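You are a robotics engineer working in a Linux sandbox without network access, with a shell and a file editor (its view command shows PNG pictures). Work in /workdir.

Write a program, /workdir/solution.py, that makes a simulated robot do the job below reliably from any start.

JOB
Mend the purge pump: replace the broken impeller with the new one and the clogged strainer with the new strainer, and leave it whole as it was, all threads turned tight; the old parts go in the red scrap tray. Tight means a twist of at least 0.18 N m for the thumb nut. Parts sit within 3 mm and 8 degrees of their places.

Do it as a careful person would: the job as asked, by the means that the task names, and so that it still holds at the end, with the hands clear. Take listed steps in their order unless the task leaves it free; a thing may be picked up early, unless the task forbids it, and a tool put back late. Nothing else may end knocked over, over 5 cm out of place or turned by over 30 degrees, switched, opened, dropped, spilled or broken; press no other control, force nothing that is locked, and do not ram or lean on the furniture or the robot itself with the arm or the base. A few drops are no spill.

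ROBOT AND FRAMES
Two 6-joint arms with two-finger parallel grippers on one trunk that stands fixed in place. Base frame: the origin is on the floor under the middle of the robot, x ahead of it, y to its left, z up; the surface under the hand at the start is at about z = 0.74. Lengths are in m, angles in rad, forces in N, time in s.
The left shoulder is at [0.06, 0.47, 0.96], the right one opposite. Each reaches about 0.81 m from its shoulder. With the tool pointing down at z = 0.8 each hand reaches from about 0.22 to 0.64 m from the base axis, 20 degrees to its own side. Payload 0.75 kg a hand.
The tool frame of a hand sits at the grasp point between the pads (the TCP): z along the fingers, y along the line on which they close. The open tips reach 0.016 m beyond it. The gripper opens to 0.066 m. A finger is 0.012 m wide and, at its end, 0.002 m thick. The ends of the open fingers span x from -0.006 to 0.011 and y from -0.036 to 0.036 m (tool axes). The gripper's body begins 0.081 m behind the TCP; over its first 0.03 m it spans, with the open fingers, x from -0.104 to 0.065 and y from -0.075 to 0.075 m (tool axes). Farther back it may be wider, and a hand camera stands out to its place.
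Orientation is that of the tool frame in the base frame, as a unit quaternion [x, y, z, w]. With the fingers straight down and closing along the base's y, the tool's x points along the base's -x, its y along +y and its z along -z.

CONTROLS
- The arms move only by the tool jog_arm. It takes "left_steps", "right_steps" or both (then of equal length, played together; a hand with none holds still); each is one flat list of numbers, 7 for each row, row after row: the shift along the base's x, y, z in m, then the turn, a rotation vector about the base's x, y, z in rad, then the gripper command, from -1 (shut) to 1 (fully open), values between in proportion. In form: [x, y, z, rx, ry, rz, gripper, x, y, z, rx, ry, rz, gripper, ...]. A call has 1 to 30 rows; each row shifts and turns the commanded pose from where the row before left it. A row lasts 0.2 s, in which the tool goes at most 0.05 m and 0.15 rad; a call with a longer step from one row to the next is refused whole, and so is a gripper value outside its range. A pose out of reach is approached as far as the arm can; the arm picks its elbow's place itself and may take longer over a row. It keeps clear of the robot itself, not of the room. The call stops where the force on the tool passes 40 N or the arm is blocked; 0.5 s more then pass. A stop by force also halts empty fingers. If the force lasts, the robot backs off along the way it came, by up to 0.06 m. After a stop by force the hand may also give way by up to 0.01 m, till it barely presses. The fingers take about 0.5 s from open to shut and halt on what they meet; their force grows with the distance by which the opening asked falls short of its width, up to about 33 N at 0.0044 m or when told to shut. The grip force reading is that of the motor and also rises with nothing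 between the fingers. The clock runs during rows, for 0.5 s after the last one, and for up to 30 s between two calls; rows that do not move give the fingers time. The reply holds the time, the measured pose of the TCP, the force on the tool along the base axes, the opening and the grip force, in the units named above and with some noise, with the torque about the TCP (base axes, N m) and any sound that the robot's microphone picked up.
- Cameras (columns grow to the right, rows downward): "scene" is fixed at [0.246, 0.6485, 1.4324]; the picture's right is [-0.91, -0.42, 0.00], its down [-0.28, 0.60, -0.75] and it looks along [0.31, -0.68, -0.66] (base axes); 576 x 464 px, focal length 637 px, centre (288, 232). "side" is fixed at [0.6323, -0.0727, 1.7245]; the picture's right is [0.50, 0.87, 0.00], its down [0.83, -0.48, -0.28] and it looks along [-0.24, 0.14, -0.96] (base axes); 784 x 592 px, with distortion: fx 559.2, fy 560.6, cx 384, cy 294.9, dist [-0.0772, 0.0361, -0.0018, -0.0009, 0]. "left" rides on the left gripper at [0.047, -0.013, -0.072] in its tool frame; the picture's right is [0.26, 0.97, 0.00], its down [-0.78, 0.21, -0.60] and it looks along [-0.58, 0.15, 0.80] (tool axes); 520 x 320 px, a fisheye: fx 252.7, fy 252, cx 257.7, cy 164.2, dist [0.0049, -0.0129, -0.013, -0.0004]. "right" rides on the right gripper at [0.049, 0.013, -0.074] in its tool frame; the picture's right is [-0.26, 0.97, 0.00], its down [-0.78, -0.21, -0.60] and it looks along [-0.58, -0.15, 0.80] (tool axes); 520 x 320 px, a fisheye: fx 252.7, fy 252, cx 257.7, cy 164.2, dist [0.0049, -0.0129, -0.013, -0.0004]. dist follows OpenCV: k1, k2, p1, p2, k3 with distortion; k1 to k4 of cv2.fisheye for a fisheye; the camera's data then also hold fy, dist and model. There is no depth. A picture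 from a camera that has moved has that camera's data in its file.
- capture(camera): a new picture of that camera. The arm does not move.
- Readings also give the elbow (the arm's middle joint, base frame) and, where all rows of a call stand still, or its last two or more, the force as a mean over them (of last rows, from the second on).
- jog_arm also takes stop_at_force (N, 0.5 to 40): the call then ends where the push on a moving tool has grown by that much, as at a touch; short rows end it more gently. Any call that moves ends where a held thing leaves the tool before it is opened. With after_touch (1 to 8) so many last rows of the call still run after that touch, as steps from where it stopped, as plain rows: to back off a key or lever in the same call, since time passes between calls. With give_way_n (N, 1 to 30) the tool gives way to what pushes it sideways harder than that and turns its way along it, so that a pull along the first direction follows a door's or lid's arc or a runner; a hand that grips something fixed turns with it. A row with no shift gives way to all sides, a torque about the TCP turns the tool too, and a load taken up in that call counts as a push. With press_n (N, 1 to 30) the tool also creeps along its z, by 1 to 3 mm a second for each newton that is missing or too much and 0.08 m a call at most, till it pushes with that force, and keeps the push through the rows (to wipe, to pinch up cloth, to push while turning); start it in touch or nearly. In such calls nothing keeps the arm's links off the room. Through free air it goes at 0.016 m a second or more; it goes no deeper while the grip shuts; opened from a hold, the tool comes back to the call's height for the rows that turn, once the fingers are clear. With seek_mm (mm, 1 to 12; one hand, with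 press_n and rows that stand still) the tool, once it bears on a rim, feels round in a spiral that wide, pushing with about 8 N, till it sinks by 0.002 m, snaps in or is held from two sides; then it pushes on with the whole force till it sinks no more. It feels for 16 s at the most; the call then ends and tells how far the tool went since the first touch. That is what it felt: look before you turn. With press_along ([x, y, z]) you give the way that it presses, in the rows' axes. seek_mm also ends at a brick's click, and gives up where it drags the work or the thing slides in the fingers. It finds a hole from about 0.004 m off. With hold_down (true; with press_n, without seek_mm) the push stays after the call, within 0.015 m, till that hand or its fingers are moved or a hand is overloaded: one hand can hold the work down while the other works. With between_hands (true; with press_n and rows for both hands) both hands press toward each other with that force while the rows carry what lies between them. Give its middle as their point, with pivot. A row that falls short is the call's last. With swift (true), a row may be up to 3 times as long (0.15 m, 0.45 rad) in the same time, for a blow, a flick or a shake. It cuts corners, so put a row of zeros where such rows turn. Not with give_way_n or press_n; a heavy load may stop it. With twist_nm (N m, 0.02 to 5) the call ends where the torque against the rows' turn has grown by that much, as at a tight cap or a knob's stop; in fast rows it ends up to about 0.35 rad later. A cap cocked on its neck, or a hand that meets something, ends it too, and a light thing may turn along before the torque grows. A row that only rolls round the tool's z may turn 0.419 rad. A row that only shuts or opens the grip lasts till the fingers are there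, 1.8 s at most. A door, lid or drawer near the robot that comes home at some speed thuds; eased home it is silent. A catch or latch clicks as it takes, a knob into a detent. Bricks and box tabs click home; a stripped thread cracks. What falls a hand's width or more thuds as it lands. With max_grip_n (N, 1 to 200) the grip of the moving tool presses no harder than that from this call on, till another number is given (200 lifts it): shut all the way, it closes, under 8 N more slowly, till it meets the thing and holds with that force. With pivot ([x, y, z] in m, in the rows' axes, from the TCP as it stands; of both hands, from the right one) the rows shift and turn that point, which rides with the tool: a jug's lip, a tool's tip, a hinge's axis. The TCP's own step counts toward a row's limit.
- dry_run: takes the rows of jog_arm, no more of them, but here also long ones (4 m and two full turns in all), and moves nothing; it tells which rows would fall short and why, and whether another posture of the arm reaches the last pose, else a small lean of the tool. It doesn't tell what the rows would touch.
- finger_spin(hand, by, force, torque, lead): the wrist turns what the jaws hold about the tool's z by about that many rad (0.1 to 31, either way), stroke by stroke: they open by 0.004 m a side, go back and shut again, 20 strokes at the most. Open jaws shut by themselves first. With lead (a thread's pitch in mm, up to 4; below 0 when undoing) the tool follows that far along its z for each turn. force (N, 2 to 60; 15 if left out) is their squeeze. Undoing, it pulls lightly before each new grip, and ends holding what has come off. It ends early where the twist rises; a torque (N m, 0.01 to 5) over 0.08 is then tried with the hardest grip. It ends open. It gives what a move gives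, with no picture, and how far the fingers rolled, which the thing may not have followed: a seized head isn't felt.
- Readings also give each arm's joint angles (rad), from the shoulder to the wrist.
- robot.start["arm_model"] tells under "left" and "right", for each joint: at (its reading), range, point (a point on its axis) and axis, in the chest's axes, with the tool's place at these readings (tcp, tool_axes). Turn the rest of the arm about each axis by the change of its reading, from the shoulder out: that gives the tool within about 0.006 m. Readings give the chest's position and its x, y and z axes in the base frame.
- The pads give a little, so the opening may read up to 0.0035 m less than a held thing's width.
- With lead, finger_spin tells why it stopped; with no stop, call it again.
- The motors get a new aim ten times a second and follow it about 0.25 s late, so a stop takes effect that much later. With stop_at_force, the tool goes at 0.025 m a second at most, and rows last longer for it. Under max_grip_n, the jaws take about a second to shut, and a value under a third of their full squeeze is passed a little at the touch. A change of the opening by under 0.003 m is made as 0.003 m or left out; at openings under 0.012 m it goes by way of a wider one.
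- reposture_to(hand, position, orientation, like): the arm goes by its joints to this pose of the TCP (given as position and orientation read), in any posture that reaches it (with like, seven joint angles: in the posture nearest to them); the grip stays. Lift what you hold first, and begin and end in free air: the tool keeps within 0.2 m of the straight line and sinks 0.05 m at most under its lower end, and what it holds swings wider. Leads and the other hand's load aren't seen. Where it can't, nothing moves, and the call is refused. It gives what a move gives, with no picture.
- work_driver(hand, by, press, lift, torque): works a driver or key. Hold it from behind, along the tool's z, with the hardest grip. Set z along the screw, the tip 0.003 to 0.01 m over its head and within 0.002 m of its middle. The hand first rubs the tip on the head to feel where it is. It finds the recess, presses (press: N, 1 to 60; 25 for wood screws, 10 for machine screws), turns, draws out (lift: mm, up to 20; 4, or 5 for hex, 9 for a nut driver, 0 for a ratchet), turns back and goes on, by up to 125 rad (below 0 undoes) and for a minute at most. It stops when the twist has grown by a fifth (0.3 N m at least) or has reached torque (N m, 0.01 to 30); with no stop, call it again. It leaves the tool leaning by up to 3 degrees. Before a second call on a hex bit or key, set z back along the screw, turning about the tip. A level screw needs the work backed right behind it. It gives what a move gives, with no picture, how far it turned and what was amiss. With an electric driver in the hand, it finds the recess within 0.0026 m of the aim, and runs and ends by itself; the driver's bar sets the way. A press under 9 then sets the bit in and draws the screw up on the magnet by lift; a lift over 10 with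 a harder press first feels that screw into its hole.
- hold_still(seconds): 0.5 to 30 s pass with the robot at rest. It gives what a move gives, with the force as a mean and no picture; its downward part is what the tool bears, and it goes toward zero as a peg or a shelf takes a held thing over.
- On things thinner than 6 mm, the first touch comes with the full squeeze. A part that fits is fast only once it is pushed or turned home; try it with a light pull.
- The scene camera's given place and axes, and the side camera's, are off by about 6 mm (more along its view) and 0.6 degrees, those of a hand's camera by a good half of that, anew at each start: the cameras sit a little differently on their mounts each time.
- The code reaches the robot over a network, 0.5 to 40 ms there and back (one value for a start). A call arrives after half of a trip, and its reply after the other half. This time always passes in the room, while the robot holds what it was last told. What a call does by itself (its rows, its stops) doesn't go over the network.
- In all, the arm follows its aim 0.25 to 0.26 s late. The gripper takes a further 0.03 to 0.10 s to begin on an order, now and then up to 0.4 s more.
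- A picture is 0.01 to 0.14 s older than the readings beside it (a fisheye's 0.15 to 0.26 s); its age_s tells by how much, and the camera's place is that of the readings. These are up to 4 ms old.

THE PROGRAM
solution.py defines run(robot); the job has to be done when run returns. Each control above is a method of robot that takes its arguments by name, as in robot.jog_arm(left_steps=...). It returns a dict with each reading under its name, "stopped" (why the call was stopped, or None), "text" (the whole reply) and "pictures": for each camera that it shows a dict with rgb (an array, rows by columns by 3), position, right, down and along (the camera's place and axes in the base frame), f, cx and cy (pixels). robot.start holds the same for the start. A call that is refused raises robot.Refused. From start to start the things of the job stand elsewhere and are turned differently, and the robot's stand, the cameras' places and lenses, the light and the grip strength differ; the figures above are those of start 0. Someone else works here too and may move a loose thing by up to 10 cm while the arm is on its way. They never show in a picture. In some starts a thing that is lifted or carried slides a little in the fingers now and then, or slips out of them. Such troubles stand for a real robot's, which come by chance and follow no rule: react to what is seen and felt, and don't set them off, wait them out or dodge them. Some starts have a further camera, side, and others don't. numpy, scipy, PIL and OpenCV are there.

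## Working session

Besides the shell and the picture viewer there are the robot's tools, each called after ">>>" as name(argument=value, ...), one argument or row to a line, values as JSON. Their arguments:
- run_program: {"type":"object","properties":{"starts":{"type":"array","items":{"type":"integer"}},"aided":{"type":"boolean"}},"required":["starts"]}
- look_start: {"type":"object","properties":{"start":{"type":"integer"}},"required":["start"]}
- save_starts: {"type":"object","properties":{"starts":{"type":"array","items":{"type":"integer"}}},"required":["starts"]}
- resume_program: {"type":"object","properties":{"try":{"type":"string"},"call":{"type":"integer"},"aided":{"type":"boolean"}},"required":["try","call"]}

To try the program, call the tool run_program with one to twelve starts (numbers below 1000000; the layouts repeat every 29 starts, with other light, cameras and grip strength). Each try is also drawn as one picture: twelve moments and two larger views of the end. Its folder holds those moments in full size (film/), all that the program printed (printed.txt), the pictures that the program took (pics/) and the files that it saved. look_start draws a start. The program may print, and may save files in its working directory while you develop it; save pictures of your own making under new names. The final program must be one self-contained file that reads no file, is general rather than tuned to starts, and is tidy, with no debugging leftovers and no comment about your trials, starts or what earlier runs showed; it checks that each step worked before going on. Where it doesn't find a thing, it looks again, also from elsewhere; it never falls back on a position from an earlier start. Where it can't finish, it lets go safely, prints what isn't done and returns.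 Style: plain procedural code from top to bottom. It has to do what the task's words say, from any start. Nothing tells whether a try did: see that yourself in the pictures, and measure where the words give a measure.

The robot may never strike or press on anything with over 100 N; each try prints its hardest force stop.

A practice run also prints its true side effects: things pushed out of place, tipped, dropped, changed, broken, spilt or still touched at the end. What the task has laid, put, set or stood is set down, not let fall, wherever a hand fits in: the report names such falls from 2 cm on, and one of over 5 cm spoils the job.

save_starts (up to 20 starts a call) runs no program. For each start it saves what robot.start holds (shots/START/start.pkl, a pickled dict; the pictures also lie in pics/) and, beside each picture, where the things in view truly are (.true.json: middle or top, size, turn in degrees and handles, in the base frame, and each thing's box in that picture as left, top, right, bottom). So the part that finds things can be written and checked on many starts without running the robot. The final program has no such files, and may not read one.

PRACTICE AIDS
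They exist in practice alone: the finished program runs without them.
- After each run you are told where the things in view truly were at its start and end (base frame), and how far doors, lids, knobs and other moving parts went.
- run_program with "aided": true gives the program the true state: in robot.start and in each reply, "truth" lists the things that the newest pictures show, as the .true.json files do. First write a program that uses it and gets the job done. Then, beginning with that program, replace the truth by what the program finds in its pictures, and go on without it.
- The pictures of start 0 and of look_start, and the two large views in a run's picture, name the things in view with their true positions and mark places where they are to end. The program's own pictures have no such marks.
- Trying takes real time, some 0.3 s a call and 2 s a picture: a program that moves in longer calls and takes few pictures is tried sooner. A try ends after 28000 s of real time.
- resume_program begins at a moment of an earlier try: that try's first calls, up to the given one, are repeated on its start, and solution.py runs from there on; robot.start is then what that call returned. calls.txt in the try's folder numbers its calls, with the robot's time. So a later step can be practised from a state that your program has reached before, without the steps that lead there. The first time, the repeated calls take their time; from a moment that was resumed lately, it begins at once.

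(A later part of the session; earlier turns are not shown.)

View /workdir/dev/show.png

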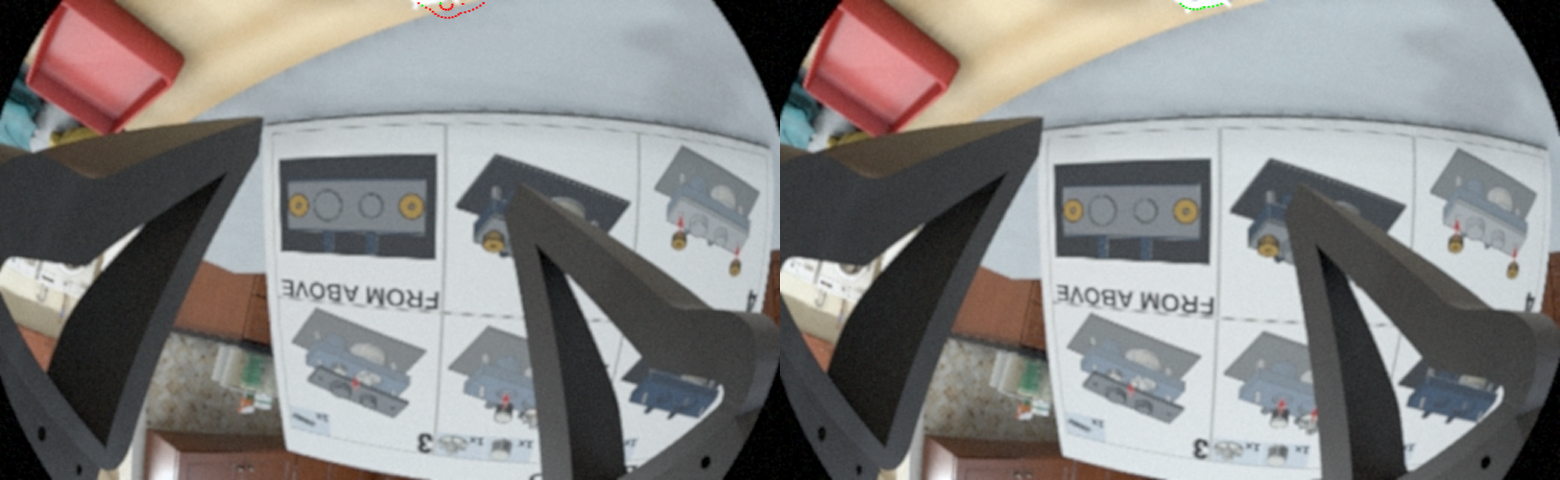

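```bash
cd /workdir; ls; ls dev; wc -l src/*; cat src/a_head.py
```

```text
dev
pics
runs
shots
solution.py
src
start0
v
__pycache__
aimlog.py
ba.py
build.py
calls.py
cross.py
devsol.py
drag.py
ed.py
fing.py
geo.py
idn.py
idn2.py
idn3.py
jl.py
kin.py
lg.py
m1.py
m2.py
mot.py
mot_old.py
o.sh
p1.pkl
p1.py
p2.pkl
p2.py
p3.py
plan.py
plot.py
probe_009.py
probe_014.py
probe_nuts.py
sag.pkl
sag.py
shapes.py
show.png
show.py
slip.py
src_v1
src_v2
src_v3
src_v4
stud.png
stud2.png
studb.py
studc.py
studd.py
stude.py
studv.py
summ.sh
sv.py
sv2.py
sv3.py
vis.py
wrap.py
  358 src/a_head.py
  365 src/b_vision.py
   82 src/c_look.py
  152 src/d_survey.py
  365 src/e_skills.py
  191 src/f_steps.py
 1513 total
"""Mend the purge pump: open it, swap the impeller and the strainer, and close it tight.

The arms are soft and their readings are some millimetres off, so every grasp and fit is
measured with the hand's own camera, by laying the outline of the thing over the picture.
Poses are 4 x 4 matrices. A thing's frame stands at its foot, with z up.
"""
from types import SimpleNamespace

import cv2
import numpy as np
from numpy.linalg import inv, norm
from scipy.optimize import least_squares
from scipy.spatial.transform import Rotation

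HANDS = ("left", "right")
SIDE = {"left": 1, "right": -1}
JOINTS = [0, 1, 3, 4, 5, 6]     # the readings of the six joints that move
DOWN = np.diag([-1.0, 1.0, -1.0])
OPEN = 0.066                    # widest opening of a gripper
TIP = 0.016                     # from the TCP to the fingertips
WRIST = 0.2                     # from the wrist to the TCP
EASY_REACH = 0.545              # shoulder to wrist, seen from above, for steady work
FULL_REACH = 0.59               # shoulder to wrist at the most
BOARD = 0.749                   # height of the board that the things stand on
BOARD_HALF = np.array([0.317, 0.17])
CARRY = BOARD + 0.135           # height of the fingertips on the way
STUD = 0.066                    # from the middle of the pump to each stud
PITCH = 0.001
THREAD = 0.006                  # how far a nut rises till it is free
STROKE = 1.8                    # how far the fingers can turn a nut beside the domes
TWIST = 0.22                    # a tight nut takes this torque, with the wrist's friction
FIRM = 0.17                     # the noisy readings have to pass it by that much in all

job = SimpleNamespace()         # the robot, its last reply and what is known of the things
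arms = {}


class Trouble(Exception):
    """A step did not work."""


# ---------------------------------------------------------------- poses

def rot(vector):
    angle = norm(vector)
    if angle < 1e-12:
        return np.eye(3)
    x, y, z = np.asarray(vector) / angle
    cross = np.array([[0, -z, y], [z, 0, -x], [-y, x, 0]])
    return np.eye(3) + np.sin(angle) * cross + (1 - np.cos(angle)) * cross @ cross


def pose(axes, place):
    frame = np.eye(4)
    frame[:3, :3], frame[:3, 3] = axes, place
    return frame


def level(x, y, z, yaw=0.0):
    return pose(rot([0, 0, yaw]), [x, y, z])


def nudge(change):
    return pose(rot(change[3:]), change[:3])


def raised(frame, height):
    return level(0, 0, height) @ frame


def apply(frame, points):
    return np.asarray(points, float) @ frame[:3, :3].T + frame[:3, 3]


def gap(goal, frame):
    """The shift and the turn that take the frame to the goal."""
    turn = Rotation.from_matrix(goal[:3, :3] @ frame[:3, :3].T).as_rotvec()
    return np.r_[goal[:3, 3] - frame[:3, 3], turn]


def partway(frame, change, share):
    return pose(rot(change[3:] * share) @ frame[:3, :3], frame[:3, 3] + change[:3] * share)


def square(axes):
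    return Rotation.from_matrix(axes).as_matrix()


def wrap(angle, period=2 * np.pi):
    return (angle + period / 2) % period - period / 2


def yaw_of(frame):
    return np.arctan2(-frame[0, 1], frame[1, 1])


def tilt_of(frame):
    return np.arccos(np.clip(frame[2, 2], -1, 1))


def tips_at(place, yaw, lean=0.0, inset=0.0):
    """The tool with its fingertips at a place; it leans back from the way that yaw points."""
    return pose(rot([0, 0, yaw]) @ rot([0, -lean, 0]) @ DOWN, place) @ level(-inset, 0, -TIP)


# ---------------------------------------------------------------- the arms' geometry

def arm_model(start, hand):
    given, chest = start["arm_model"][hand], np.array(start["chest position"])
    tcp = pose(square(np.array(given["tool_axes"]).T), given["tcp"] + chest)
    point, axis = np.array(given["point"])[JOINTS] + chest, np.array(given["axis"])[JOINTS]
    axis /= norm(axis, axis=1)[:, None]
    sign = np.r_[np.ones(5), -np.sign(axis[5] @ tcp[:3, 2])]    # a positive roll unscrews
    point[5], axis[5] = tcp[:3, 3], -tcp[:3, 2]
    return SimpleNamespace(tcp=tcp, point=point, axis=axis, sign=sign,
                           at=np.array(given["at"])[JOINTS] * sign)


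def forward(hand, angles):
    """The tool's pose and the Jacobian at these joint angles."""
    model, frame, points, axes = arms[hand].model, np.eye(4), [], []
    for point, axis, angle in zip(model.point, model.axis, angles - model.at):
        points.append(apply(frame, point))
        axes.append(frame[:3, :3] @ axis)
        turn = rot(axis * angle)
        frame = frame @ pose(turn, point - turn @ point)
    frame = frame @ model.tcp
    return frame, np.vstack([np.cross(axes, frame[:3, 3] - points).T, np.transpose(axes)])


def inverse(hand, goal, angles):
    for _ in range(40):
        frame, jacobian = forward(hand, angles)
        miss = gap(goal, frame)
        if np.abs(miss).max() < 1e-7:
            break
        change = np.linalg.solve(jacobian.T @ jacobian + 1e-7 * np.eye(6), jacobian.T @ miss)
        angles = angles + change * min(1, 0.3 / np.abs(change).max())
    return angles


def joints(hand):
    return np.array(job.reply[hand + "_joint angles"])[JOINTS] * arms[hand].model.sign


def width(hand):
    return job.reply[hand + "_width"]


def errors(hand):
    """What is known of the errors of the six joint readings and of the camera's mount."""
    return job.state[12 * HANDS.index(hand):][:12]


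def true_forward(hand, angles):
    return forward(hand, angles + errors(hand)[:6])


def true_inverse(hand, goal, angles):
    offset = errors(hand)[:6]
    return inverse(hand, within_reach(hand, goal), angles + offset) - offset


def tool(hand):
    return true_forward(hand, joints(hand))[0]


def mount(hand):
    return nudge(errors(hand)[6:]) @ arms[hand].mount


def pump():
    return level(job.state[24], job.state[25], BOARD, job.state[26])


def learn(slopes, miss, noise):
    """A Kalman step on the errors of both arms and the place of the pump."""
    gain = job.doubt @ slopes.T @ inv(slopes @ job.doubt @ slopes.T + np.diag(np.square(noise)))
    job.state = job.state + gain @ miss
    job.doubt = job.doubt - gain @ slopes @ job.doubt


def shoulder(hand):
    return arms[hand].model.point[1]


def reach(hand, place):
    return norm(np.asarray(place)[..., :2] - shoulder(hand)[:2], axis=-1)


def outward(hand, place):
    return np.arctan2(place[1] - shoulder(hand)[1], place[0] - shoulder(hand)[0])


def lean_for(hand, place, yaw):
    """The least lean of the tool that keeps the wrist within easy reach."""
    for lean in np.arange(0, 0.7, 0.02):
        wrist = apply(tips_at(place, yaw, lean), [0, 0, -WRIST])
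        if reach(hand, wrist) < EASY_REACH + 0.14 * max(0, lean - 0.45):
            break
    return lean


def within_reach(hand, goal):
    """The goal, drawn level towards the shoulder as far as the arm's length asks."""
    wrist = apply(goal, [0, 0, -WRIST]) - shoulder(hand)
    excess = max(0, 1 - np.sqrt(FULL_REACH ** 2 - wrist[2] ** 2) / norm(wrist[:2]))
    return level(*(-excess * wrist[:2]), 0) @ goal


# ---------------------------------------------------------------- moving

def send(hand, aims, **options):
    """Jog through joint aims; a plain number among them is a new opening of the fingers."""
    arm, rows = arms[hand], []
    for aim in aims:
        if np.isscalar(aim):
            arm.opening, aim = aim, arm.aim
        start = forward(hand, arm.aim)[0]
        if np.array_equal(aim[:5], arm.aim[:5]):
            change = np.r_[0, 0, 0, start[:3, 2] * (arm.aim[5] - aim[5])]
            count = int(norm(change) / 0.415) + 1
        else:
            change = gap(forward(hand, aim)[0], start)
            count = int(max(norm(change[:3]) / 0.049, norm(change[3:]) / 0.149)) + 1
        rows += [[*(change / count), 2 * arm.opening / OPEN - 1]] * count
        arm.aim = aim
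    for first in range(0, len(rows), 30):
        steps = {hand + "_steps": np.ravel(rows[first:first + 30]).tolist()}
        job.reply = job.robot.jog_arm(**steps, **options)
        if job.reply["stopped"] or "out of reach" in job.reply["text"]:
            arm.load = 0
            arm.aim = aim_for(hand, joints(hand))
            raise Trouble(f"the {hand} arm {job.reply['stopped'] or 'fell short'}")


def aim_for(hand, angles, way=0):
    """The aim that holds these angles against the sag, or drives them one way against friction."""
    frame, jacobian = forward(hand, angles)
    tool_lever = np.cross(jacobian[3:].T, frame[:3, 2])[:, 2]
    arm_lever = jacobian[2] - WRIST * tool_lever
    sag = arm_lever * [0, 0.0414, 0.0204, 0, 0, 0] + tool_lever * [0, 0, 0, 0.005, 0.005, 0]
    play = np.array([0.0021, 0.0024 - 0.0243 * arm_lever[1], 0.0056, 0.0021, 0.0024, 0.0014])
    return angles + sag + way * play + arms[hand].load * (jacobian[2] / 220 + 0.033 * way * play)


def follow(hand, path, press=False):
    """Drive the joints along a path; then ease off, unless the hand is to keep pressing."""
    arm, way, aims = arms[hand], np.zeros(6), []
    for before, angles in zip([joints(hand)] + path, path):
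        if np.abs(angles - before)[:5].max() > 0.6 or angles[2] < 0.45:
            raise Trouble(f"the {hand} arm can't go that way smoothly")
        way = np.where(np.abs(angles - before) > 3e-4, np.sign(angles - before), way)
        aims.append(aim_for(hand, angles, way))
    send(hand, aims + aims[-1:] + ([] if press else [aim_for(hand, path[-1])]))
    if not press:       # the sum of the rows drifts off the true command; the joints tell by how much
        arm.aim = arm.aim + 0.12 * np.clip(aim_for(hand, joints(hand)) - arm.aim, -0.03, 0.03)


def move(hand, *goals, speed=0.15, opening=None, press=False):
    """Take the tool through these poses on straight lines; empty fingers open on the way."""
    if opening and not arms[hand].held:
        arms[hand].opening = opening
    start, path = tool(hand), [joints(hand)]
    for goal in goals:
        goal = within_reach(hand, goal)
        change, first = gap(goal, start), len(path)
        count = int(max(norm(change[:3]) / (0.2 * speed), norm(change[3:]) / 0.12)) + 1
        for share in np.arange(1, count + 1) / count:
            path.append(true_inverse(hand, partway(start, change, share), path[-1]))
        rolls = np.linspace(path[first - 1][5], wrap(path[-1][5]), count + 1)[1:]
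        for angles, roll in zip(path[first:], rolls):
            angles[5] = roll
        start = goal
    follow(hand, path[1:], press)


def tip_state(hand, angles):
    """Pose and Jacobian of the point between the fingertips."""
    frame, jacobian = true_forward(hand, angles)
    jacobian[:3] += np.cross(jacobian[3:].T, TIP * frame[:3, 2]).T
    return frame @ level(0, 0, TIP), jacobian


def creep(hand, goal, press=False, speed=0.02):
    """A short way by shoulder and wrist alone; friction keeps the other joints still."""
    angles, path = joints(hand), []
    start, end = apply(tool(hand), [0, 0, TIP]), apply(goal, [0, 0, TIP])
    for place in np.linspace(start, end, int(norm(end - start) / (0.2 * speed)) + 2)[1:]:
        angles = angles.copy()
        for _ in range(2):
            frame, jacobian = tip_state(hand, angles)
            angles[[1, 3, 4]] += np.linalg.solve(jacobian[:3, [1, 3, 4]], place - frame[:3, 3])
        path.append(angles)
    follow(hand, path, press)


def settle(hand, goal, across=0.001, height=0.002, tilt=0.03, yaw=0.03, tries=5):
    """Correct the tool's pose till the fingertips are that near to where the goal has them."""
    extra = np.zeros(6)
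    for attempt in range(tries):
        angles = joints(hand)
        frame, jacobian = tip_state(hand, angles)
        miss = gap(goal @ level(0, 0, TIP), frame)
        if norm(miss[3:5]) > tilt and attempt < tries - 2:
            rows, used = range(6), range(6)
        elif abs(miss[2]) > height:
            rows, used = [0, 1, 2, 5], [1, 3, 4, 5]
        elif norm(miss[:2]) > across or abs(miss[5]) > yaw:
            rows, used = [0, 1, 5], [3, 4, 5]
        else:
            return
        change = np.zeros(6)
        change[used] = np.linalg.solve(jacobian[np.ix_(rows, used)], miss[rows])
        change *= (np.abs(change) > 0.0015) * min(1, 0.2 / np.abs(change).max())
        follow(hand, [angles + change + extra * ((change + extra) * change > 0)])
        extra += 0.35 * (angles + change - joints(hand)) * (change != 0)


def relax(hand):
    send(hand, [aim_for(hand, joints(hand))])


def rolled(hand, roll):
    return np.r_[arms[hand].aim[:5], roll]


def overhead(frame):
    return raised(frame, max(0, CARRY - apply(frame, [0, 0, TIP])[2]))


def other(hand):
    return HANDS[hand == "left"]


def travel(hand, goal, opening=None):
    """Up, over everything on the board, and down to the goal; an idle hand makes way first."""
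    if not arms[other(hand)].parked and not arms[other(hand)].load:
        park(other(hand))
    fly(hand, goal, opening)


def fly(hand, goal, opening):
    arms[hand].parked = False
    if overhead(tool(hand))[2, 3] > tool(hand)[2, 3] + 0.01:
        move(hand, overhead(tool(hand)), speed=0.1)
    move(hand, overhead(goal), overhead(goal), goal, opening=opening)


def park(hand):
    fly(hand, tips_at([0.28, 0.42 * SIDE[hand], 0.98], 0), OPEN)
    arms[hand].parked = True


def working_first():
    return sorted(HANDS, key=lambda hand: arms[hand].parked)
```

```bash
cd /workdir; cat src/b_vision.py
```

```text
# ---------------------------------------------------------------- cameras

def pixels(picture, points):
    """Where points, given in a hand camera's frame, lie in its picture."""
    radius = np.hypot(points[..., 0], points[..., 1]) + 1e-12
    angle = np.arctan2(radius, points[..., 2])
    k1, k2, k3, k4 = picture["dist"]
    a2 = np.minimum(angle * angle, 1.7)
    scale = angle * (1 + a2 * (k1 + a2 * (k2 + a2 * (k3 + a2 * k4)))) / radius
    return np.stack([picture["cx"] + picture["f"] * points[..., 0] * scale,
                     picture["cy"] + picture["fy"] * points[..., 1] * scale], -1)


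def sample(image, spots):
    spots = spots.astype(np.float32)
    return cv2.remap(image, spots[..., 0], spots[..., 1], cv2.INTER_LINEAR,
                     borderMode=cv2.BORDER_REPLICATE)


def view_of(picture):
    """A picture with its brightness and warmth, and the pixels that count."""
    soft = cv2.GaussianBlur(picture["rgb"].astype(np.float32), (0, 0), 0.7)
    clear = np.zeros(soft.shape[:2], np.uint8)
    clear[2:-2, 2:-2] = 1
    rows, columns = np.indices(clear.shape)
    clear[np.hypot(columns - picture["cx"], rows - picture["cy"]) > 1.037 * picture["f"]] = 0
    return SimpleNamespace(picture=picture, clear=clear, rgb=soft,
                           tones=np.dstack([soft.mean(2), soft[..., 0] - soft[..., 2]]))


def without(view, frame, hulls):
    """The view, less what these convex hulls cover of it."""
    covered = np.zeros_like(view.clear)
    for hull in hulls:
        points = apply(inv(view.pose) @ frame, hull)
        if points[:, 2].min() > 0:
            corners = np.round(pixels(view.picture, points)).astype(np.int32)
            cv2.fillConvexPoly(covered, cv2.convexHull(corners), 1)
    covered = cv2.dilate(covered, np.ones((7, 7), np.uint8))
    return SimpleNamespace(**{**vars(view), "clear": view.clear * (1 - covered)})


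def snap(hand):
    view = view_of(job.robot.capture(camera=hand)["pictures"][hand])
    view.pose, view.wood = tool(hand) @ mount(hand), arms[hand].wood
    return without(view, view.pose @ inv(arms[hand].mount), finger_hulls(width(hand)))


# ---------------------------------------------------------------- shapes

# The ranges of brightness and of warmth; where two do not overlap, their edge has a known sign.
PAINT = {
    "any": (0, 255, -2, 2), "dark": (0, 39, -2, 2), "well": (0, 49, -2, 2),
    "wood": (90, 255, 0.25, 0.7), "plate": (10, 85, -0.12, 0.1), "steel": (0, 255, -0.1, 0.3),
    "blue": (10, 110, -0.7, -0.13), "deck": (50, 170, -0.7, -0.13), "flank": (10, 49, -0.7, -0.13),
    "grey": (75, 220, -0.25, 0.03), "shade": (30, 74, -0.2, 0.2),
    "brass": (40, 255, 0.1, 2), "knurl": (20, 200, 0.4, 2), "red": (20, 89, 0.8, 2),
    "white": (171, 255, -0.1, 0.2), "ivory": (40, 170, -0.1, 0.6),
    "brown": (40, 89, 0.1, 2), "grime": (20, 89, 0.1, 2),
}


def box(x, y, half_x, half_y, low, high, top="any", side="any", lines="tbv"):
    """An upright solid. The lines that show are those at its top, its bottom, or vertical."""
    return SimpleNamespace(round=False, middle=np.array([x, y]), half=np.array([half_x, half_y]),
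                           low=low, high=high, top=top, side=side, lines=lines)


def drum(x, radius, low, high, top="any", side="any", lines="tbv"):
    solid = box(x, 0, radius, radius, low, high, top, side, lines)
    solid.round = True
    return solid


def hole(x, radius, height, paint="dark"):
    return drum(x, radius, height - 0.002, height + 1e-5, paint, paint, "t")


def shifted(solids, x, y, z):
    return [SimpleNamespace(**{**vars(solid), "middle": solid.middle + [x, y],
                               "low": solid.low + z, "high": solid.high + z}) for solid in solids]


def impeller_shape(top, side):
    return [drum(0, 0.021, 0, 0.002, top, side, "t"), drum(0, 0.0069, 0, 0.026, top, side, "t"),
            hole(0, 0.0025, 0.026)]


def strainer_shape(top, side):
    return [drum(0, 0.012, 0, 0.028, top, side)]


NUT = [drum(0, 0.013, 0.0077, 0.0185, "brass", "knurl"), hole(0, 0.0028, 0.0185)]
COVER = [box(0, 0, 0.08, 0.027, 0, 0.008, "grey", "shade", "t"),
         drum(-0.022, 0.0133, 0.008, 0.0215, "grey", "shade", "bv"),
         drum(-0.022, 0.0115, 0.008, 0.023, "grey", "shade", "t"),
         drum(0.029, 0.0174, 0.008, 0.0215, "grey", "shade", "bv"),
         drum(0.029, 0.0156, 0.008, 0.023, "grey", "shade", "t")]
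TRAY = [box(0, 0, 0.065, 0.055, 0, 0.025, "red", "red", "tb")]
PUMP_BASE = [box(0, 0, 0.0914, 0.0544, 0.0042, 0.0072, "plate", "plate", "tb"),
             drum(-0.022, 0.024, 0, 0.0455, "any", "any", ""),
             drum(0.028, 0.016, 0, 0.0455, "blue", "blue", ""),
             box(-0.022, 0.04, 0.006, 0.014, 0.05, 0.063, "any", "any", ""),
             box(0.022, 0.04, 0.006, 0.014, 0.05, 0.063, "any", "any", ""),
             drum(-STUD, 0.0026, 0.066, 0.088, "steel", "steel", ""),
             drum(STUD, 0.0026, 0.066, 0.088, "steel", "steel", "")]
PUMP_SHUT = [box(0, 0, 0.0795, 0.0284, 0.0455, 0.069, "blue", "blue", "bv")]
PUMP_OPEN = [box(0, 0, 0.0795, 0.0286, 0.046, 0.066, "deck", "flank"),
             hole(-0.0215, 0.0225, 0.066, "well"), hole(0.029, 0.013, 0.066, "well")]


def pump_shape():
    """The pump with the parts that are on it now."""
    solids = PUMP_BASE + (PUMP_SHUT if job.cover.where == "pump" else PUMP_OPEN)
    for part in job.parts:
        if part.where == "pump":
            solids = solids + shifted(part.shape, *np.add(part.seat, [*part.aside, part.rise]))
    return solids


def hulls_of(solids):
    """Convex pieces, short enough to stay convex in a fisheye's picture."""
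    hulls, angles = [], np.linspace(0, 2 * np.pi, 24, endpoint=False)
    for solid in solids:
        rings = [np.c_[np.cos(angles), np.sin(angles)]] if solid.round else [
            [(x + dx, y) for dx in (0, 0.25) for y in (-1, -0.5, 0, 0.5, 1)] for x in np.arange(-1, 1, 0.25)]
        hulls += [[(*spot, z) for spot in solid.middle + solid.half * ring
                   for z in (solid.low, solid.high)] for ring in rings]
    return hulls


def finger_hulls(opening):
    blade = [(0.008, 0, 0.016), (0.008, 0.002, 0.016), (-0.0014, 0, 0.016), (-0.026, 0.0066, -0.052),
             (0.018, 0.023, -0.033), (0.018, 0.005, -0.033), (0.01, 0.007, -0.066),
             (-0.02, 0.007, -0.066)]
    knuckle = [(0.0175 + 0.0085 * np.cos(angle), y, -0.044 + 0.0085 * np.sin(angle))
               for angle in np.linspace(-1, 2, 8) for y in (0.0055, 0.0265)]
    knuckle += [(0.022, 0.007, -0.07), (0.022, 0.03, -0.07), (-0.02, 0.007, -0.066)]
    return [(np.array(hull) + [0, opening / 2, 0]) * [1, side, 1]
            for side in (-1, 1) for hull in (blade, knuckle)]


def finger_edges(hand, opening):
    points, ways, signs = [], [], []
    for side in (-1, 1):
        lines = [((0.0086, 0.0023, 0.0154), (0.0149, 0.0152, -0.0145), 20, -1)]
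        if side == SIDE[hand] or opening > 0.045:
            lines += [((-0.0016, 0.0001, 0.0142), (-0.0226, 0.006, -0.0452), 24, 1),
                      ((0.006, 0, 0.016), (0.001, 0, 0.016), 5, 1)]
        for start, end, count, dark in lines:
            line = (np.linspace(start, end, count) + [0, opening / 2, 0]) * [1, side, 1]
            points += list(line)
            ways += [(line[1] - line[0]) / norm(line[1] - line[0])] * count
            signs += [[dark * side, 0]] * count
    return np.array(points), np.array(ways), np.array(signs)


def distance(solids, frame, points):
    """How far each point is from the nearest of the solids."""
    points, nearest = apply(inv(frame), points), np.inf
    for solid in solids:
        offset = np.abs(points[..., :2] - solid.middle)
        across = (np.maximum(norm(offset, axis=-1) - solid.half[0], 0) if solid.round
                  else norm(np.maximum(offset - solid.half, 0), axis=-1))
        nearest = np.minimum(nearest, np.hypot(across, np.maximum(points[..., 2] - solid.high, 0)))
    return nearest


def cast(solids, eye, points, ground, shrink=0.0):
    """Where the rays from the eye through the points first meet a solid, and the paint there."""
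    rays = points - eye
    rays[np.abs(rays) < 1e-9] = 1e-9
    flat = rays[:, :2]
    nearest = np.full(len(points), np.inf)
    paint = np.tile(np.array(PAINT[ground], float), (len(points), 1))
    for solid in solids:
        start, half = eye[:2] - solid.middle, solid.half - shrink
        lids = np.sort((np.array([solid.low, solid.high - shrink]) - eye[2]) / rays[:, 2:], 1)
        if solid.round:
            length = (flat ** 2).sum(1)
            middle = -(flat @ start) / length
            chord = middle ** 2 - (start @ start - half[0] ** 2) / length
            chord = np.sign(chord) * np.sqrt(np.abs(chord))
            near, far = middle - chord, middle + chord
        else:
            walls = np.sort([(-half - start) / flat, (half - start) / flat], 0)
            near, far = walls[0].max(1), walls[1].min(1)
        enter = np.maximum(near, lids[:, 0])
        hit = (enter > 0) & (enter < np.minimum(far, lids[:, 1])) & (enter < nearest)
        nearest[hit] = enter[hit]
        paint[hit] = np.where((near > lids[:, 0])[hit, None], PAINT[solid.side], PAINT[solid.top])
    return nearest, paint


def wire(solids, eye):
    """Points along the solids' lines, and the way that each line runs there."""
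    points, ways, straight = [], [], []
    for solid in solids:
        heights = [z for z, key in ((solid.high, "t"), (solid.low, "b")) if key in solid.lines]
        if solid.round:
            radius, towards = solid.half[0], eye[:2] - solid.middle
            angles = np.linspace(0, 2 * np.pi, min(60, int(3200 * radius) + 6), endpoint=False)
            ring = np.c_[np.cos(angles), np.sin(angles), 0 * angles]
            for z in heights:
                points.append([*solid.middle, z] + radius * ring)
                ways.append(np.cross([0, 0, 1], ring))
            spread = np.arccos(min(1, radius / norm(towards)))
            angles = np.arctan2(towards[1], towards[0]) + np.array([-spread, spread])
            posts = solid.middle + radius * np.c_[np.cos(angles), np.sin(angles)]
        else:
            posts = solid.middle + solid.half * [(-1, -1), (1, -1), (1, 1), (-1, 1)]
            straight += [((*posts[k - 1], z), (*posts[k], z)) for z in heights for k in range(4)]
        if "v" in solid.lines:
            straight += [((*post, solid.low), (*post, solid.high)) for post in posts]
    for start, end in np.array(straight):
        count = int(np.clip(norm(end - start) / 0.0025, 2, 60))
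        points.append(start + (end - start) * (np.arange(count)[:, None] + 0.5) / count)
        ways.append(np.tile((end - start) / norm(end - start), (count, 1)))
    return np.vstack(points), np.vstack(ways)


def outline(solids, ground="wood"):
    """A function that gives the edges which an eye sees: their points, ways and signs."""
    def edges(eye):
        points, ways = wire(solids, eye)
        across, far = np.cross(points - eye, ways), norm(points - eye, axis=1)
        size = norm(across, axis=1) + 1e-12
        across *= (0.0005 * far / size)[:, None]
        one = cast(solids, eye, points - across, ground)[1]
        other = cast(solids, eye, points + across, ground)[1]
        signs = 1.0 * (other[:, ::2] > one[:, 1::2]) - (one[:, ::2] > other[:, 1::2])
        seen = cast(solids, eye, points, ground, 1e-4)[0] > 0.999
        seen &= (size > 0.25 * far) & (one != other).any(1)
        return points[seen], ways[seen], signs[seen]
    return edges


# ---------------------------------------------------------------- fitting outlines to pictures
# A thing's pose in the camera is sought as outer @ nudge(change) @ inner,
# where doubt tells how large each of the six parts of the change may be.

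def trace(view, frame, points, ways):
    """The edge points in the picture, their normals, and which of them are in sight."""
    spots = pixels(view.picture, apply(frame, points))
    along = pixels(view.picture, apply(frame, points + 1e-4 * ways)) - spots
    along /= norm(along, axis=1)[:, None] + 1e-12
    column, row = np.clip(np.round(spots).astype(int), 0, np.array(view.clear.shape[::-1]) - 1).T
    return spots, np.c_[-along[:, 1], along[:, 0]], view.clear[row, column] > 0


def crossings(view, spots, normals, signs, span):
    """The three strongest edges across each spot: how far off they are, and how sure."""
    offsets = np.arange(-span - 1, span + 1.01, 0.5)
    lines = spots[:, None] + offsets[:, None] * normals[:, None]
    along = normals[:, None, ::-1] * [1, -1]
    tones = sum(sample(view.tones, lines + k * along) for k in (-1.5, 0, 1.5)) / 3
    slope = tones[:, 2:] - tones[:, :-2]
    mean = cv2.blur(tones, (17, 1), borderType=cv2.BORDER_REPLICATE)[:, 1:-1] + [30, 0]
    slope[..., 1] -= slope[..., 0] * mean[..., 1] / mean[..., 0]
    slope = slope / mean[..., :1]
    slope = np.where(signs[:, None] != 0, slope * signs[:, None], 0.8 * np.abs(slope))
    strength = np.maximum(slope.sum(-1), 0)
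    before, here, after = strength[:, :-2], strength[:, 1:-1], strength[:, 2:]
    peaks = np.where((here > before) & (here >= after), here, 0)
    places = offsets[2:-2] + 0.25 * (before - after) / np.minimum(before - 2 * here + after, -1e-9)
    best = np.argsort(-peaks, axis=1)[:, :3]
    peaks = np.take_along_axis(peaks, best, 1)
    trust = peaks ** 2 / (peaks ** 2 + 0.025 ** 2) * np.sqrt(peaks / (peaks[:, :1] + 1e-9))
    return np.take_along_axis(places, best, 1), trust


def refine(view, edges, outer, inner, doubt, change, spans=(6, 3, 2.5)):
    """Draw the outline onto the nearest edges. The score is the share of it that lies on one."""
    for span in spans:
        frame = outer @ nudge(change) @ inner
        points, ways, signs = edges(inv(frame)[:3, 3])
        spots, normals, seen = trace(view, frame, points, ways)
        if seen.sum() < 12:
            return SimpleNamespace(change=change, score=0.0, weight=np.zeros(0))
        points, spots, normals = points[seen], spots[seen], normals[seen]
        places, trust = crossings(view, spots, normals, signs[seen], span)

        def moved(change):
            now = pixels(view.picture, apply(outer @ nudge(change) @ inner, points))
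            return ((now - spots) * normals).sum(1)

        slopes = np.array([moved(change + 1e-5 * unit) / 1e-5 for unit in np.eye(6)]).T * doubt
        for blur in np.geomspace(0.6 * span, max(0.8, 0.2 * span), 6):
            misses = places - moved(change)[:, None]
            weights = trust / (1 + (misses / blur) ** 2) ** 2
            best = np.arange(len(points)), weights.argmax(1)
            pull = slopes.T * weights[best] / (2 * blur) ** 2
            change = change + doubt * np.linalg.solve(pull @ slopes + np.eye(6),
                                                      pull @ misses[best] - change / doubt)
    return SimpleNamespace(change=change, score=weights[best].mean(), weight=weights[best],
                           points=points, normals=normals,
                           hits=spots + normals * places[best][:, None])


def guesses(view, edges, outer, inner, doubt, knee=0.06):
    """The four likeliest changes, out of many that are tried on an ever sharper picture."""
    random = np.random.default_rng(0)
    points, ways, signs = edges(inv(outer @ inner)[:3, 3])
    normals, seen = trace(view, outer @ inner, points, ways)[1:]
    some = np.argsort(random.random(len(points)) - 0.3 * seen)[:140]
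    points, normals, signs = apply(inner, points[some]), np.float32(normals[some]), signs[some]
    light = view.tones[..., 0] + 30
    tones = cv2.GaussianBlur(np.dstack([np.log(light), view.tones[..., 1] / light]), (0, 0), 0.8)
    slopes = np.dstack(np.gradient(tones, axis=(1, 0))) * view.clear[..., None]
    changes = np.vstack([np.zeros(6), random.normal(size=(6000, 6)) * doubt])
    for blur, spread in ((4, 0.2), (2.5, 0.09), (1.5, 0)):
        field = cv2.GaussianBlur(slopes, (0, 0), blur) * (2.5 * blur) * view.clear[..., None]
        turns = outer[:3, :3] @ Rotation.from_rotvec(changes[:, 3:]).as_matrix()
        placed = points @ turns.transpose(0, 2, 1) + apply(outer, changes[:, :3])[:, None]
        spots = pixels(view.picture, np.float32(placed))
        slope = sample(field, spots)
        slope = slope[..., :2] * normals[:, :1] + slope[..., 2:] * normals[:, 1:]
        power = np.maximum(np.where(signs != 0, slope * signs, 0.5 * np.abs(slope)).sum(-1), 0) ** 2
        scores = (power / (power + knee ** 2)).mean(1) - 0.002 * ((changes / doubt) ** 2).sum(1)
        best = []
        for index in np.argsort(-scores)[:600]:
            if not best or np.abs(spots[best] - spots[index]).mean((1, 2)).min() > 0.8 * blur:
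                best.append(index)
            if len(best) == 20:
                break
        scatter = random.normal(size=(100, len(best), 6)) * doubt * spread
        scatter[0] = 0
        changes = (changes[best] + scatter).reshape(-1, 6)
    return changes[:4]


def locate(view, solids, guess, doubt, pivot=None, ground="wood"):
    """Where the view shows the solids, near a guessed pose, and the score of the fit."""
    pivot = guess if pivot is None else pivot
    problem = view, outline(solids, ground), inv(view.pose) @ pivot, inv(pivot) @ guess, np.array(doubt)
    fits = [refine(*problem, change) for change in guesses(*problem)]
    best = max(fits, key=lambda fit: fit.score * fit.weight.sum())
    return pivot @ nudge(best.change) @ inv(pivot) @ guess, best.score


def calibrate(hand):
    """Over the bare board: find the camera's true place on the hand, and the board's colour."""
    doubt = np.array([0.002, 0.002, 0.0045, 0.005, 0.005, 0.005])
    inner, change, fits = inv(arms[hand].mount), None, []
    for opening in (OPEN, 0.02):
        send(hand, [opening])
        view = view_of(job.robot.capture(camera=hand)["pictures"][hand])
        problem = view, lambda eye: finger_edges(hand, width(hand)), np.eye(4), inner
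        if change is None:
            change = guesses(*problem, 1.4 * doubt, knee=0.5)[0]
        fits.append(refine(*problem, 4 * doubt, change, (4, 3, 3)))
        change = fits[-1].change
        if fits[-1].score < 0.5:
            raise Trouble(f"the {hand} camera does not show the fingers clearly")

    def misses(change):
        return np.hstack([change / doubt] + [
            ((pixels(view.picture, apply(nudge(change) @ inner, fit.points)) - fit.hits)
             * fit.normals).sum(1) * np.sqrt(fit.weight) / 0.4 for fit in fits])

    arms[hand].mount = inv(nudge(least_squares(misses, change, x_scale=doubt).x) @ inner)
    arms[hand].wood = np.median(view.rgb[20:110, 170:350], axis=(0, 1))
    arms[hand].calibrated = True
```

```bash
cd /workdir; cat src/c_look.py; cat src/d_survey.py
```

```text
# ---------------------------------------------------------------- measuring from close by

def look(hand):
    """A view less the fingers and what they hold; this also measures how that sits in them."""
    arm, view, frame = arms[hand], snap(hand), tool(hand)
    part = arm.held
    if not part:
        return view
    if not grips(part):
        raise Trouble(f"the {part.name} is no longer between the fingers")
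    doubt = [0.0025, 0.0004, 0.0025, 0.02, 0.05, 0.03]
    found, score = locate(view, part.shape, frame @ arm.hold, doubt, frame @ level(0, 0, 0.013), "any")
    if score > 0.3:
        arm.hold = inv(frame) @ found
    return without(view, frame @ arm.hold, hulls_of(part.shape))


def grips(part):
    return abs(width(part.hand) - part.width) < 0.003


def flat(doubt):
    """The doubts about the pose of a thing that stands on the board."""
    return [doubt, doubt, 0.0005 + 0.25 * doubt, 0.005, 0.005, 8 * doubt]


def see_loose(hand, thing, doubt):
    """The pose of a thing on the board as the hand sees it now."""
    found, score = locate(look(hand), thing.shape, thing.pose, flat(doubt))
    if score < 0.4:
        thing.where = "lost"
        raise Trouble(f"the {thing.name} does not show where it was")
    thing.pose = level(*found[:3, 3], yaw_of(found))
    return thing.pose


def see_pump(hand, doubt=0.004):
    """The pump's pose as the hand sees it now. This also teaches the arm's errors."""
    view, frame = look(hand), tool(hand)
    for doubt in (doubt, 0.012):
        found, score = locate(view, pump_shape(), pump(), [doubt] * 3 + [5 * doubt] * 3, frame)
        if score > 0.45:
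            break
        pump_may_have_moved(0.01)
    else:
        job.pump_known = False
        raise Trouble("the pump does not show where it was")
    first, slopes = 12 * HANDS.index(hand), np.zeros((6, 27))
    slopes[:, first:first + 6] = true_forward(hand, joints(hand))[1]
    slopes[:, first + 6:first + 12] = np.kron(np.eye(2), frame[:3, :3])
    slopes[[0, 1, 5], [24, 25, 26]] = -1
    slopes[:3, 26] = np.cross(frame[:3, 3] - pump()[:3, 3], [0, 0, 1])
    pump_may_have_moved(0.0005)
    learn(slopes, gap(pump() @ inv(found) @ frame, frame), [0.0006] * 3 + [0.003] * 3)
    correction = tool(hand) @ mount(hand) @ inv(view.pose)
    if arms[hand].held:
        arms[hand].hold = inv(tool(hand)) @ correction @ frame @ arms[hand].hold
    view.pose, job.view = correction @ view.pose, view
    return correction @ found


def pump_may_have_moved(by=0.003):
    job.doubt[24:, 24:] += np.diag([by, by, 6 * by]) ** 2


def seat_of(part, pump_pose, height=None):
    return pump_pose @ level(part.seat[0], 0, part.seat[2] + part.rise if height is None else height)


def see_nut(nut):
    """The pump's pose, and how high the nut stands over the cover."""
    pump_may_have_moved()
    found = see_pump(nut.hand, 0.003)
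    doubt = [1e-4, 1e-4, 0.002, 0.002, 0.002, 1e-6]
    frame = locate(job.view, NUT, seat_of(nut, found), doubt, ground="any")[0]
    return found, (inv(found) @ frame)[2, 3] - nut.seat[2]


def loose_things():
    return [thing for thing in job.parts + [job.tray] if thing.where in ("board", "tray")]


# ---------------------------------------------------------------- searching

# What a thing looks like from afar: a patch, and the mix of colours in which it stands out.
PALE, DARK = (-0.5, 0, 1), (0.3, 0, -1)
PATCHES = {"pump and its shadow": (box(0, 0, 0.09, 0.054, 0, 0.025), (-0.55, -0.45, 0)),
           "pump": (box(0, 0, 0.09, 0.054, 0, 0.025), (-1, 0, 0.7)),
           "scrap tray": (box(0, 0, 0.063, 0.053, 0, 0.016), (1, -1, 0)),
           "cover": (COVER[0], (-1, 0, 1)),
           "left nut": (NUT[0], DARK),
           "right nut": (NUT[0], DARK),
           "broken impeller": (drum(0, 0.02, 0, 0.007), DARK),
           "clogged strainer": (drum(0, 0.012, 0, 0.02), DARK),
           "new impeller": (drum(0, 0.02, 0, 0.007), (-0.9, 0, 1)),
           "new strainer": (drum(0, 0.012, 0, 0.02), PALE)}


def lattice(low_x, high_x, half_y, step):
    x, y = np.meshgrid(np.arange(low_x, high_x + 1e-6, step), np.arange(-half_y, half_y + 1e-6, step))
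    return np.dstack([x, y, 0 * x])


TABLE = lattice(0.1, 0.76, 0.57, 0.003) + [0, 0, BOARD]


def from_above(views, height, mix):
    """One map of the table out of the views, by how it differs from the board, and what they see."""
    tone = seen = 0
    for view in views:
        spots = pixels(view.picture, apply(inv(view.pose), TABLE + [0, 0, height]))
        clear = sample(view.clear, spots)
        tone = tone + clear * (np.log((sample(view.rgb, spots) + 8) / (view.wood + 8)) @ mix)
        seen = seen + clear
    return tone / np.maximum(seen, 1), seen > 0


def mean_over(maps, patch, yaw, near, far):
    """The mean of the maps over a band round the patch, for each place that it may have."""
    half = 0.003 * np.ceil((norm(patch.half) + far) / 0.003)
    away = distance([patch], level(0, 0, 0, yaw), lattice(-half, half, half, 0.003))
    band = (away >= near) & (away <= far)
    return cv2.filter2D(np.float32(maps), -1, band / band.sum(), borderType=cv2.BORDER_CONSTANT)


def best_pose(scores, yaws):
    turn, *place = np.unravel_index(np.argmax(scores), np.shape(scores))
    return level(*TABLE[tuple(place)], yaws[turn]), np.max(scores)


def standing_out(views, patch, mix, yaws, area):
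    """How much the patch stands out from a plain surround, at each yaw and each place."""
    tone, seen = from_above(views, patch.high, mix)
    maps, scores = np.dstack([tone ** 0, tone, tone ** 2]) * (seen & area)[..., None], []
    for yaw in yaws:
        inner, outer = mean_over(maps, patch, yaw, 0, 0), mean_over(maps, patch, yaw, 0.007, 0.018)
        share = np.minimum(inner[..., 0], 1.5 * outer[..., 0])
        inner, outer = (means / np.maximum(means[..., :1], 0.05) for means in (inner, outer))
        spread = np.sqrt(np.maximum(outer[..., 2] - outer[..., 1] ** 2, 0))
        scores.append(share * np.maximum(inner[..., 1] - outer[..., 1] - 0.5 * spread, 0))
    return np.array(scores)


def spot(views, name, area):
    """The likeliest pose of a thing within an area of the table, and its score."""
    patch, mix = PATCHES[name]
    if patch.round:
        scores = sum(standing_out([view], patch, mix, [0], area) ** 3 for view in views)
        return best_pose(np.cbrt(scores), [0])
    yaws = np.linspace(-np.pi, 0, 32)[1:]
    return best_pose(standing_out(views, patch, mix, yaws, area), yaws)


def look_around():
    """Views of the whole board from both hands, from another height each time."""
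    job.rounds += 1
    height, views = 1.03 - 0.025 * (job.rounds % 4), []
    for hand in working_first():
        for x, y in ((0.24, 0.24), (0.33, 0.07), (0.45, 0.22)):
            travel(hand, tips_at([x, y * SIDE[hand], height], 0), opening=OPEN)
            views.append(look(hand))
    return views


def look_down_on(hand, frame):
    travel(hand, frame @ tips_at([-0.04 * SIDE[hand], -0.03, 0.155], np.pi / 2), opening=OPEN)


def find_pump():
    """Find the pump from afar, make sure of it from close by, and measure it with each hand."""
    views = look_around()
    area = np.all([reach(hand, TABLE) < 0.9 for hand in HANDS], 0) & (abs(TABLE[..., 0] - 0.43) < 0.21)
    for _ in range(3):
        away = norm(TABLE - spot(views, "pump and its shadow", area)[0][:3, 3], axis=-1)
        guess = spot(views, "pump", away < 0.18)[0]
        area &= away > 0.1
        hand = min(HANDS, key=lambda hand: reach(hand, guess[:3, 3]))
        look_down_on(hand, guess)
        view, found = look(hand), guess
        for doubt in (0.012, 0.005):
            found, score = locate(view, pump_shape(), found, [doubt] * 3 + [5 * doubt] * 3, tool(hand))
        if score > 0.47:
            break
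    else:
        raise Trouble("the pump does not show on the table")
    job.state[24:] = found[0, 3], found[1, 3], yaw_of(found)
    pump_may_have_moved(0.03)
    for hand in working_first():
        if not arms[hand].calibrated:
            aside = SIDE[hand] * (0.19 - 0.02 * job.rounds)
            travel(hand, tips_at([0.38, pump()[1, 3] + aside, BOARD + 0.155], 0))
            calibrate(hand)
        look_down_on(hand, pump())
        see_pump(hand, 0.011)
    job.pump_known = True


def find_board(views):
    """Lay the board's outline where its colour ends."""
    tone, seen = from_above(views, 0, (1, 0, -1))
    wood = seen * (0.5 - np.minimum(np.abs(tone) / 0.3, 1))
    core, yaws = box(0, 0, *(BOARD_HALF - 0.015), 0, 0), -np.pi / 2 + np.linspace(-0.3, 0.3, 21)
    scores = [mean_over(wood, core, yaw, 1e-6, 0.015) - mean_over(wood, core, yaw, 0.015, 0.03)
              for yaw in yaws]
    job.board, score = best_pose(scores * (norm(TABLE - pump()[:3, 3], axis=-1) < 0.25), yaws)
    if score < 0.15:
        raise Trouble("the board's edges do not show")


def search(thing, views):
    """Find a loose thing: go to the likeliest places in the views till a close look shows it."""
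    covered = [(pump_shape(), pump())] + [(known.shape, known.pose) for known in loose_things()]
    off_board = distance([box(0, 0, *BOARD_HALF, 0, 0)], job.board, TABLE)
    for margin in (0.0, 0.0, 0.0, 0.12, 0.12):
        for solids, frame in covered:
            views = [without(view, frame, hulls_of(solids)) for view in views]
        guess, score = spot(views, thing.name, off_board <= margin)
        covered = [([drum(0, 0.02, 0, 0.02)], guess)]
        hand = min(HANDS, key=lambda hand: reach(hand, guess[:3, 3]))
        if score < 0.1 or reach(hand, guess[:3, 3]) > 0.76:
            continue
        yaw = outward(hand, guess[:3, 3])
        over = guess[:3, 3] + [0, 0, 0.12]
        travel(hand, tips_at(over, yaw, lean_for(hand, over, yaw)), opening=OPEN)
        view, middle = look(hand), level(-thing.shape[0].middle[0], 0, 0)
        found, score = max((locate(view, thing.shape, guess @ level(0, 0, 0, turn) @ middle, flat(0.009))
                            for turn in (0, np.pi)), key=lambda fit: fit[1])
        if score > 0.45:
            thing.where, thing.pose = "board", level(*found[:3, 3], yaw_of(found))
            thing.hand = thing.hand or hand
            return
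    raise Trouble(f"the {thing.name} is not to be seen")
```

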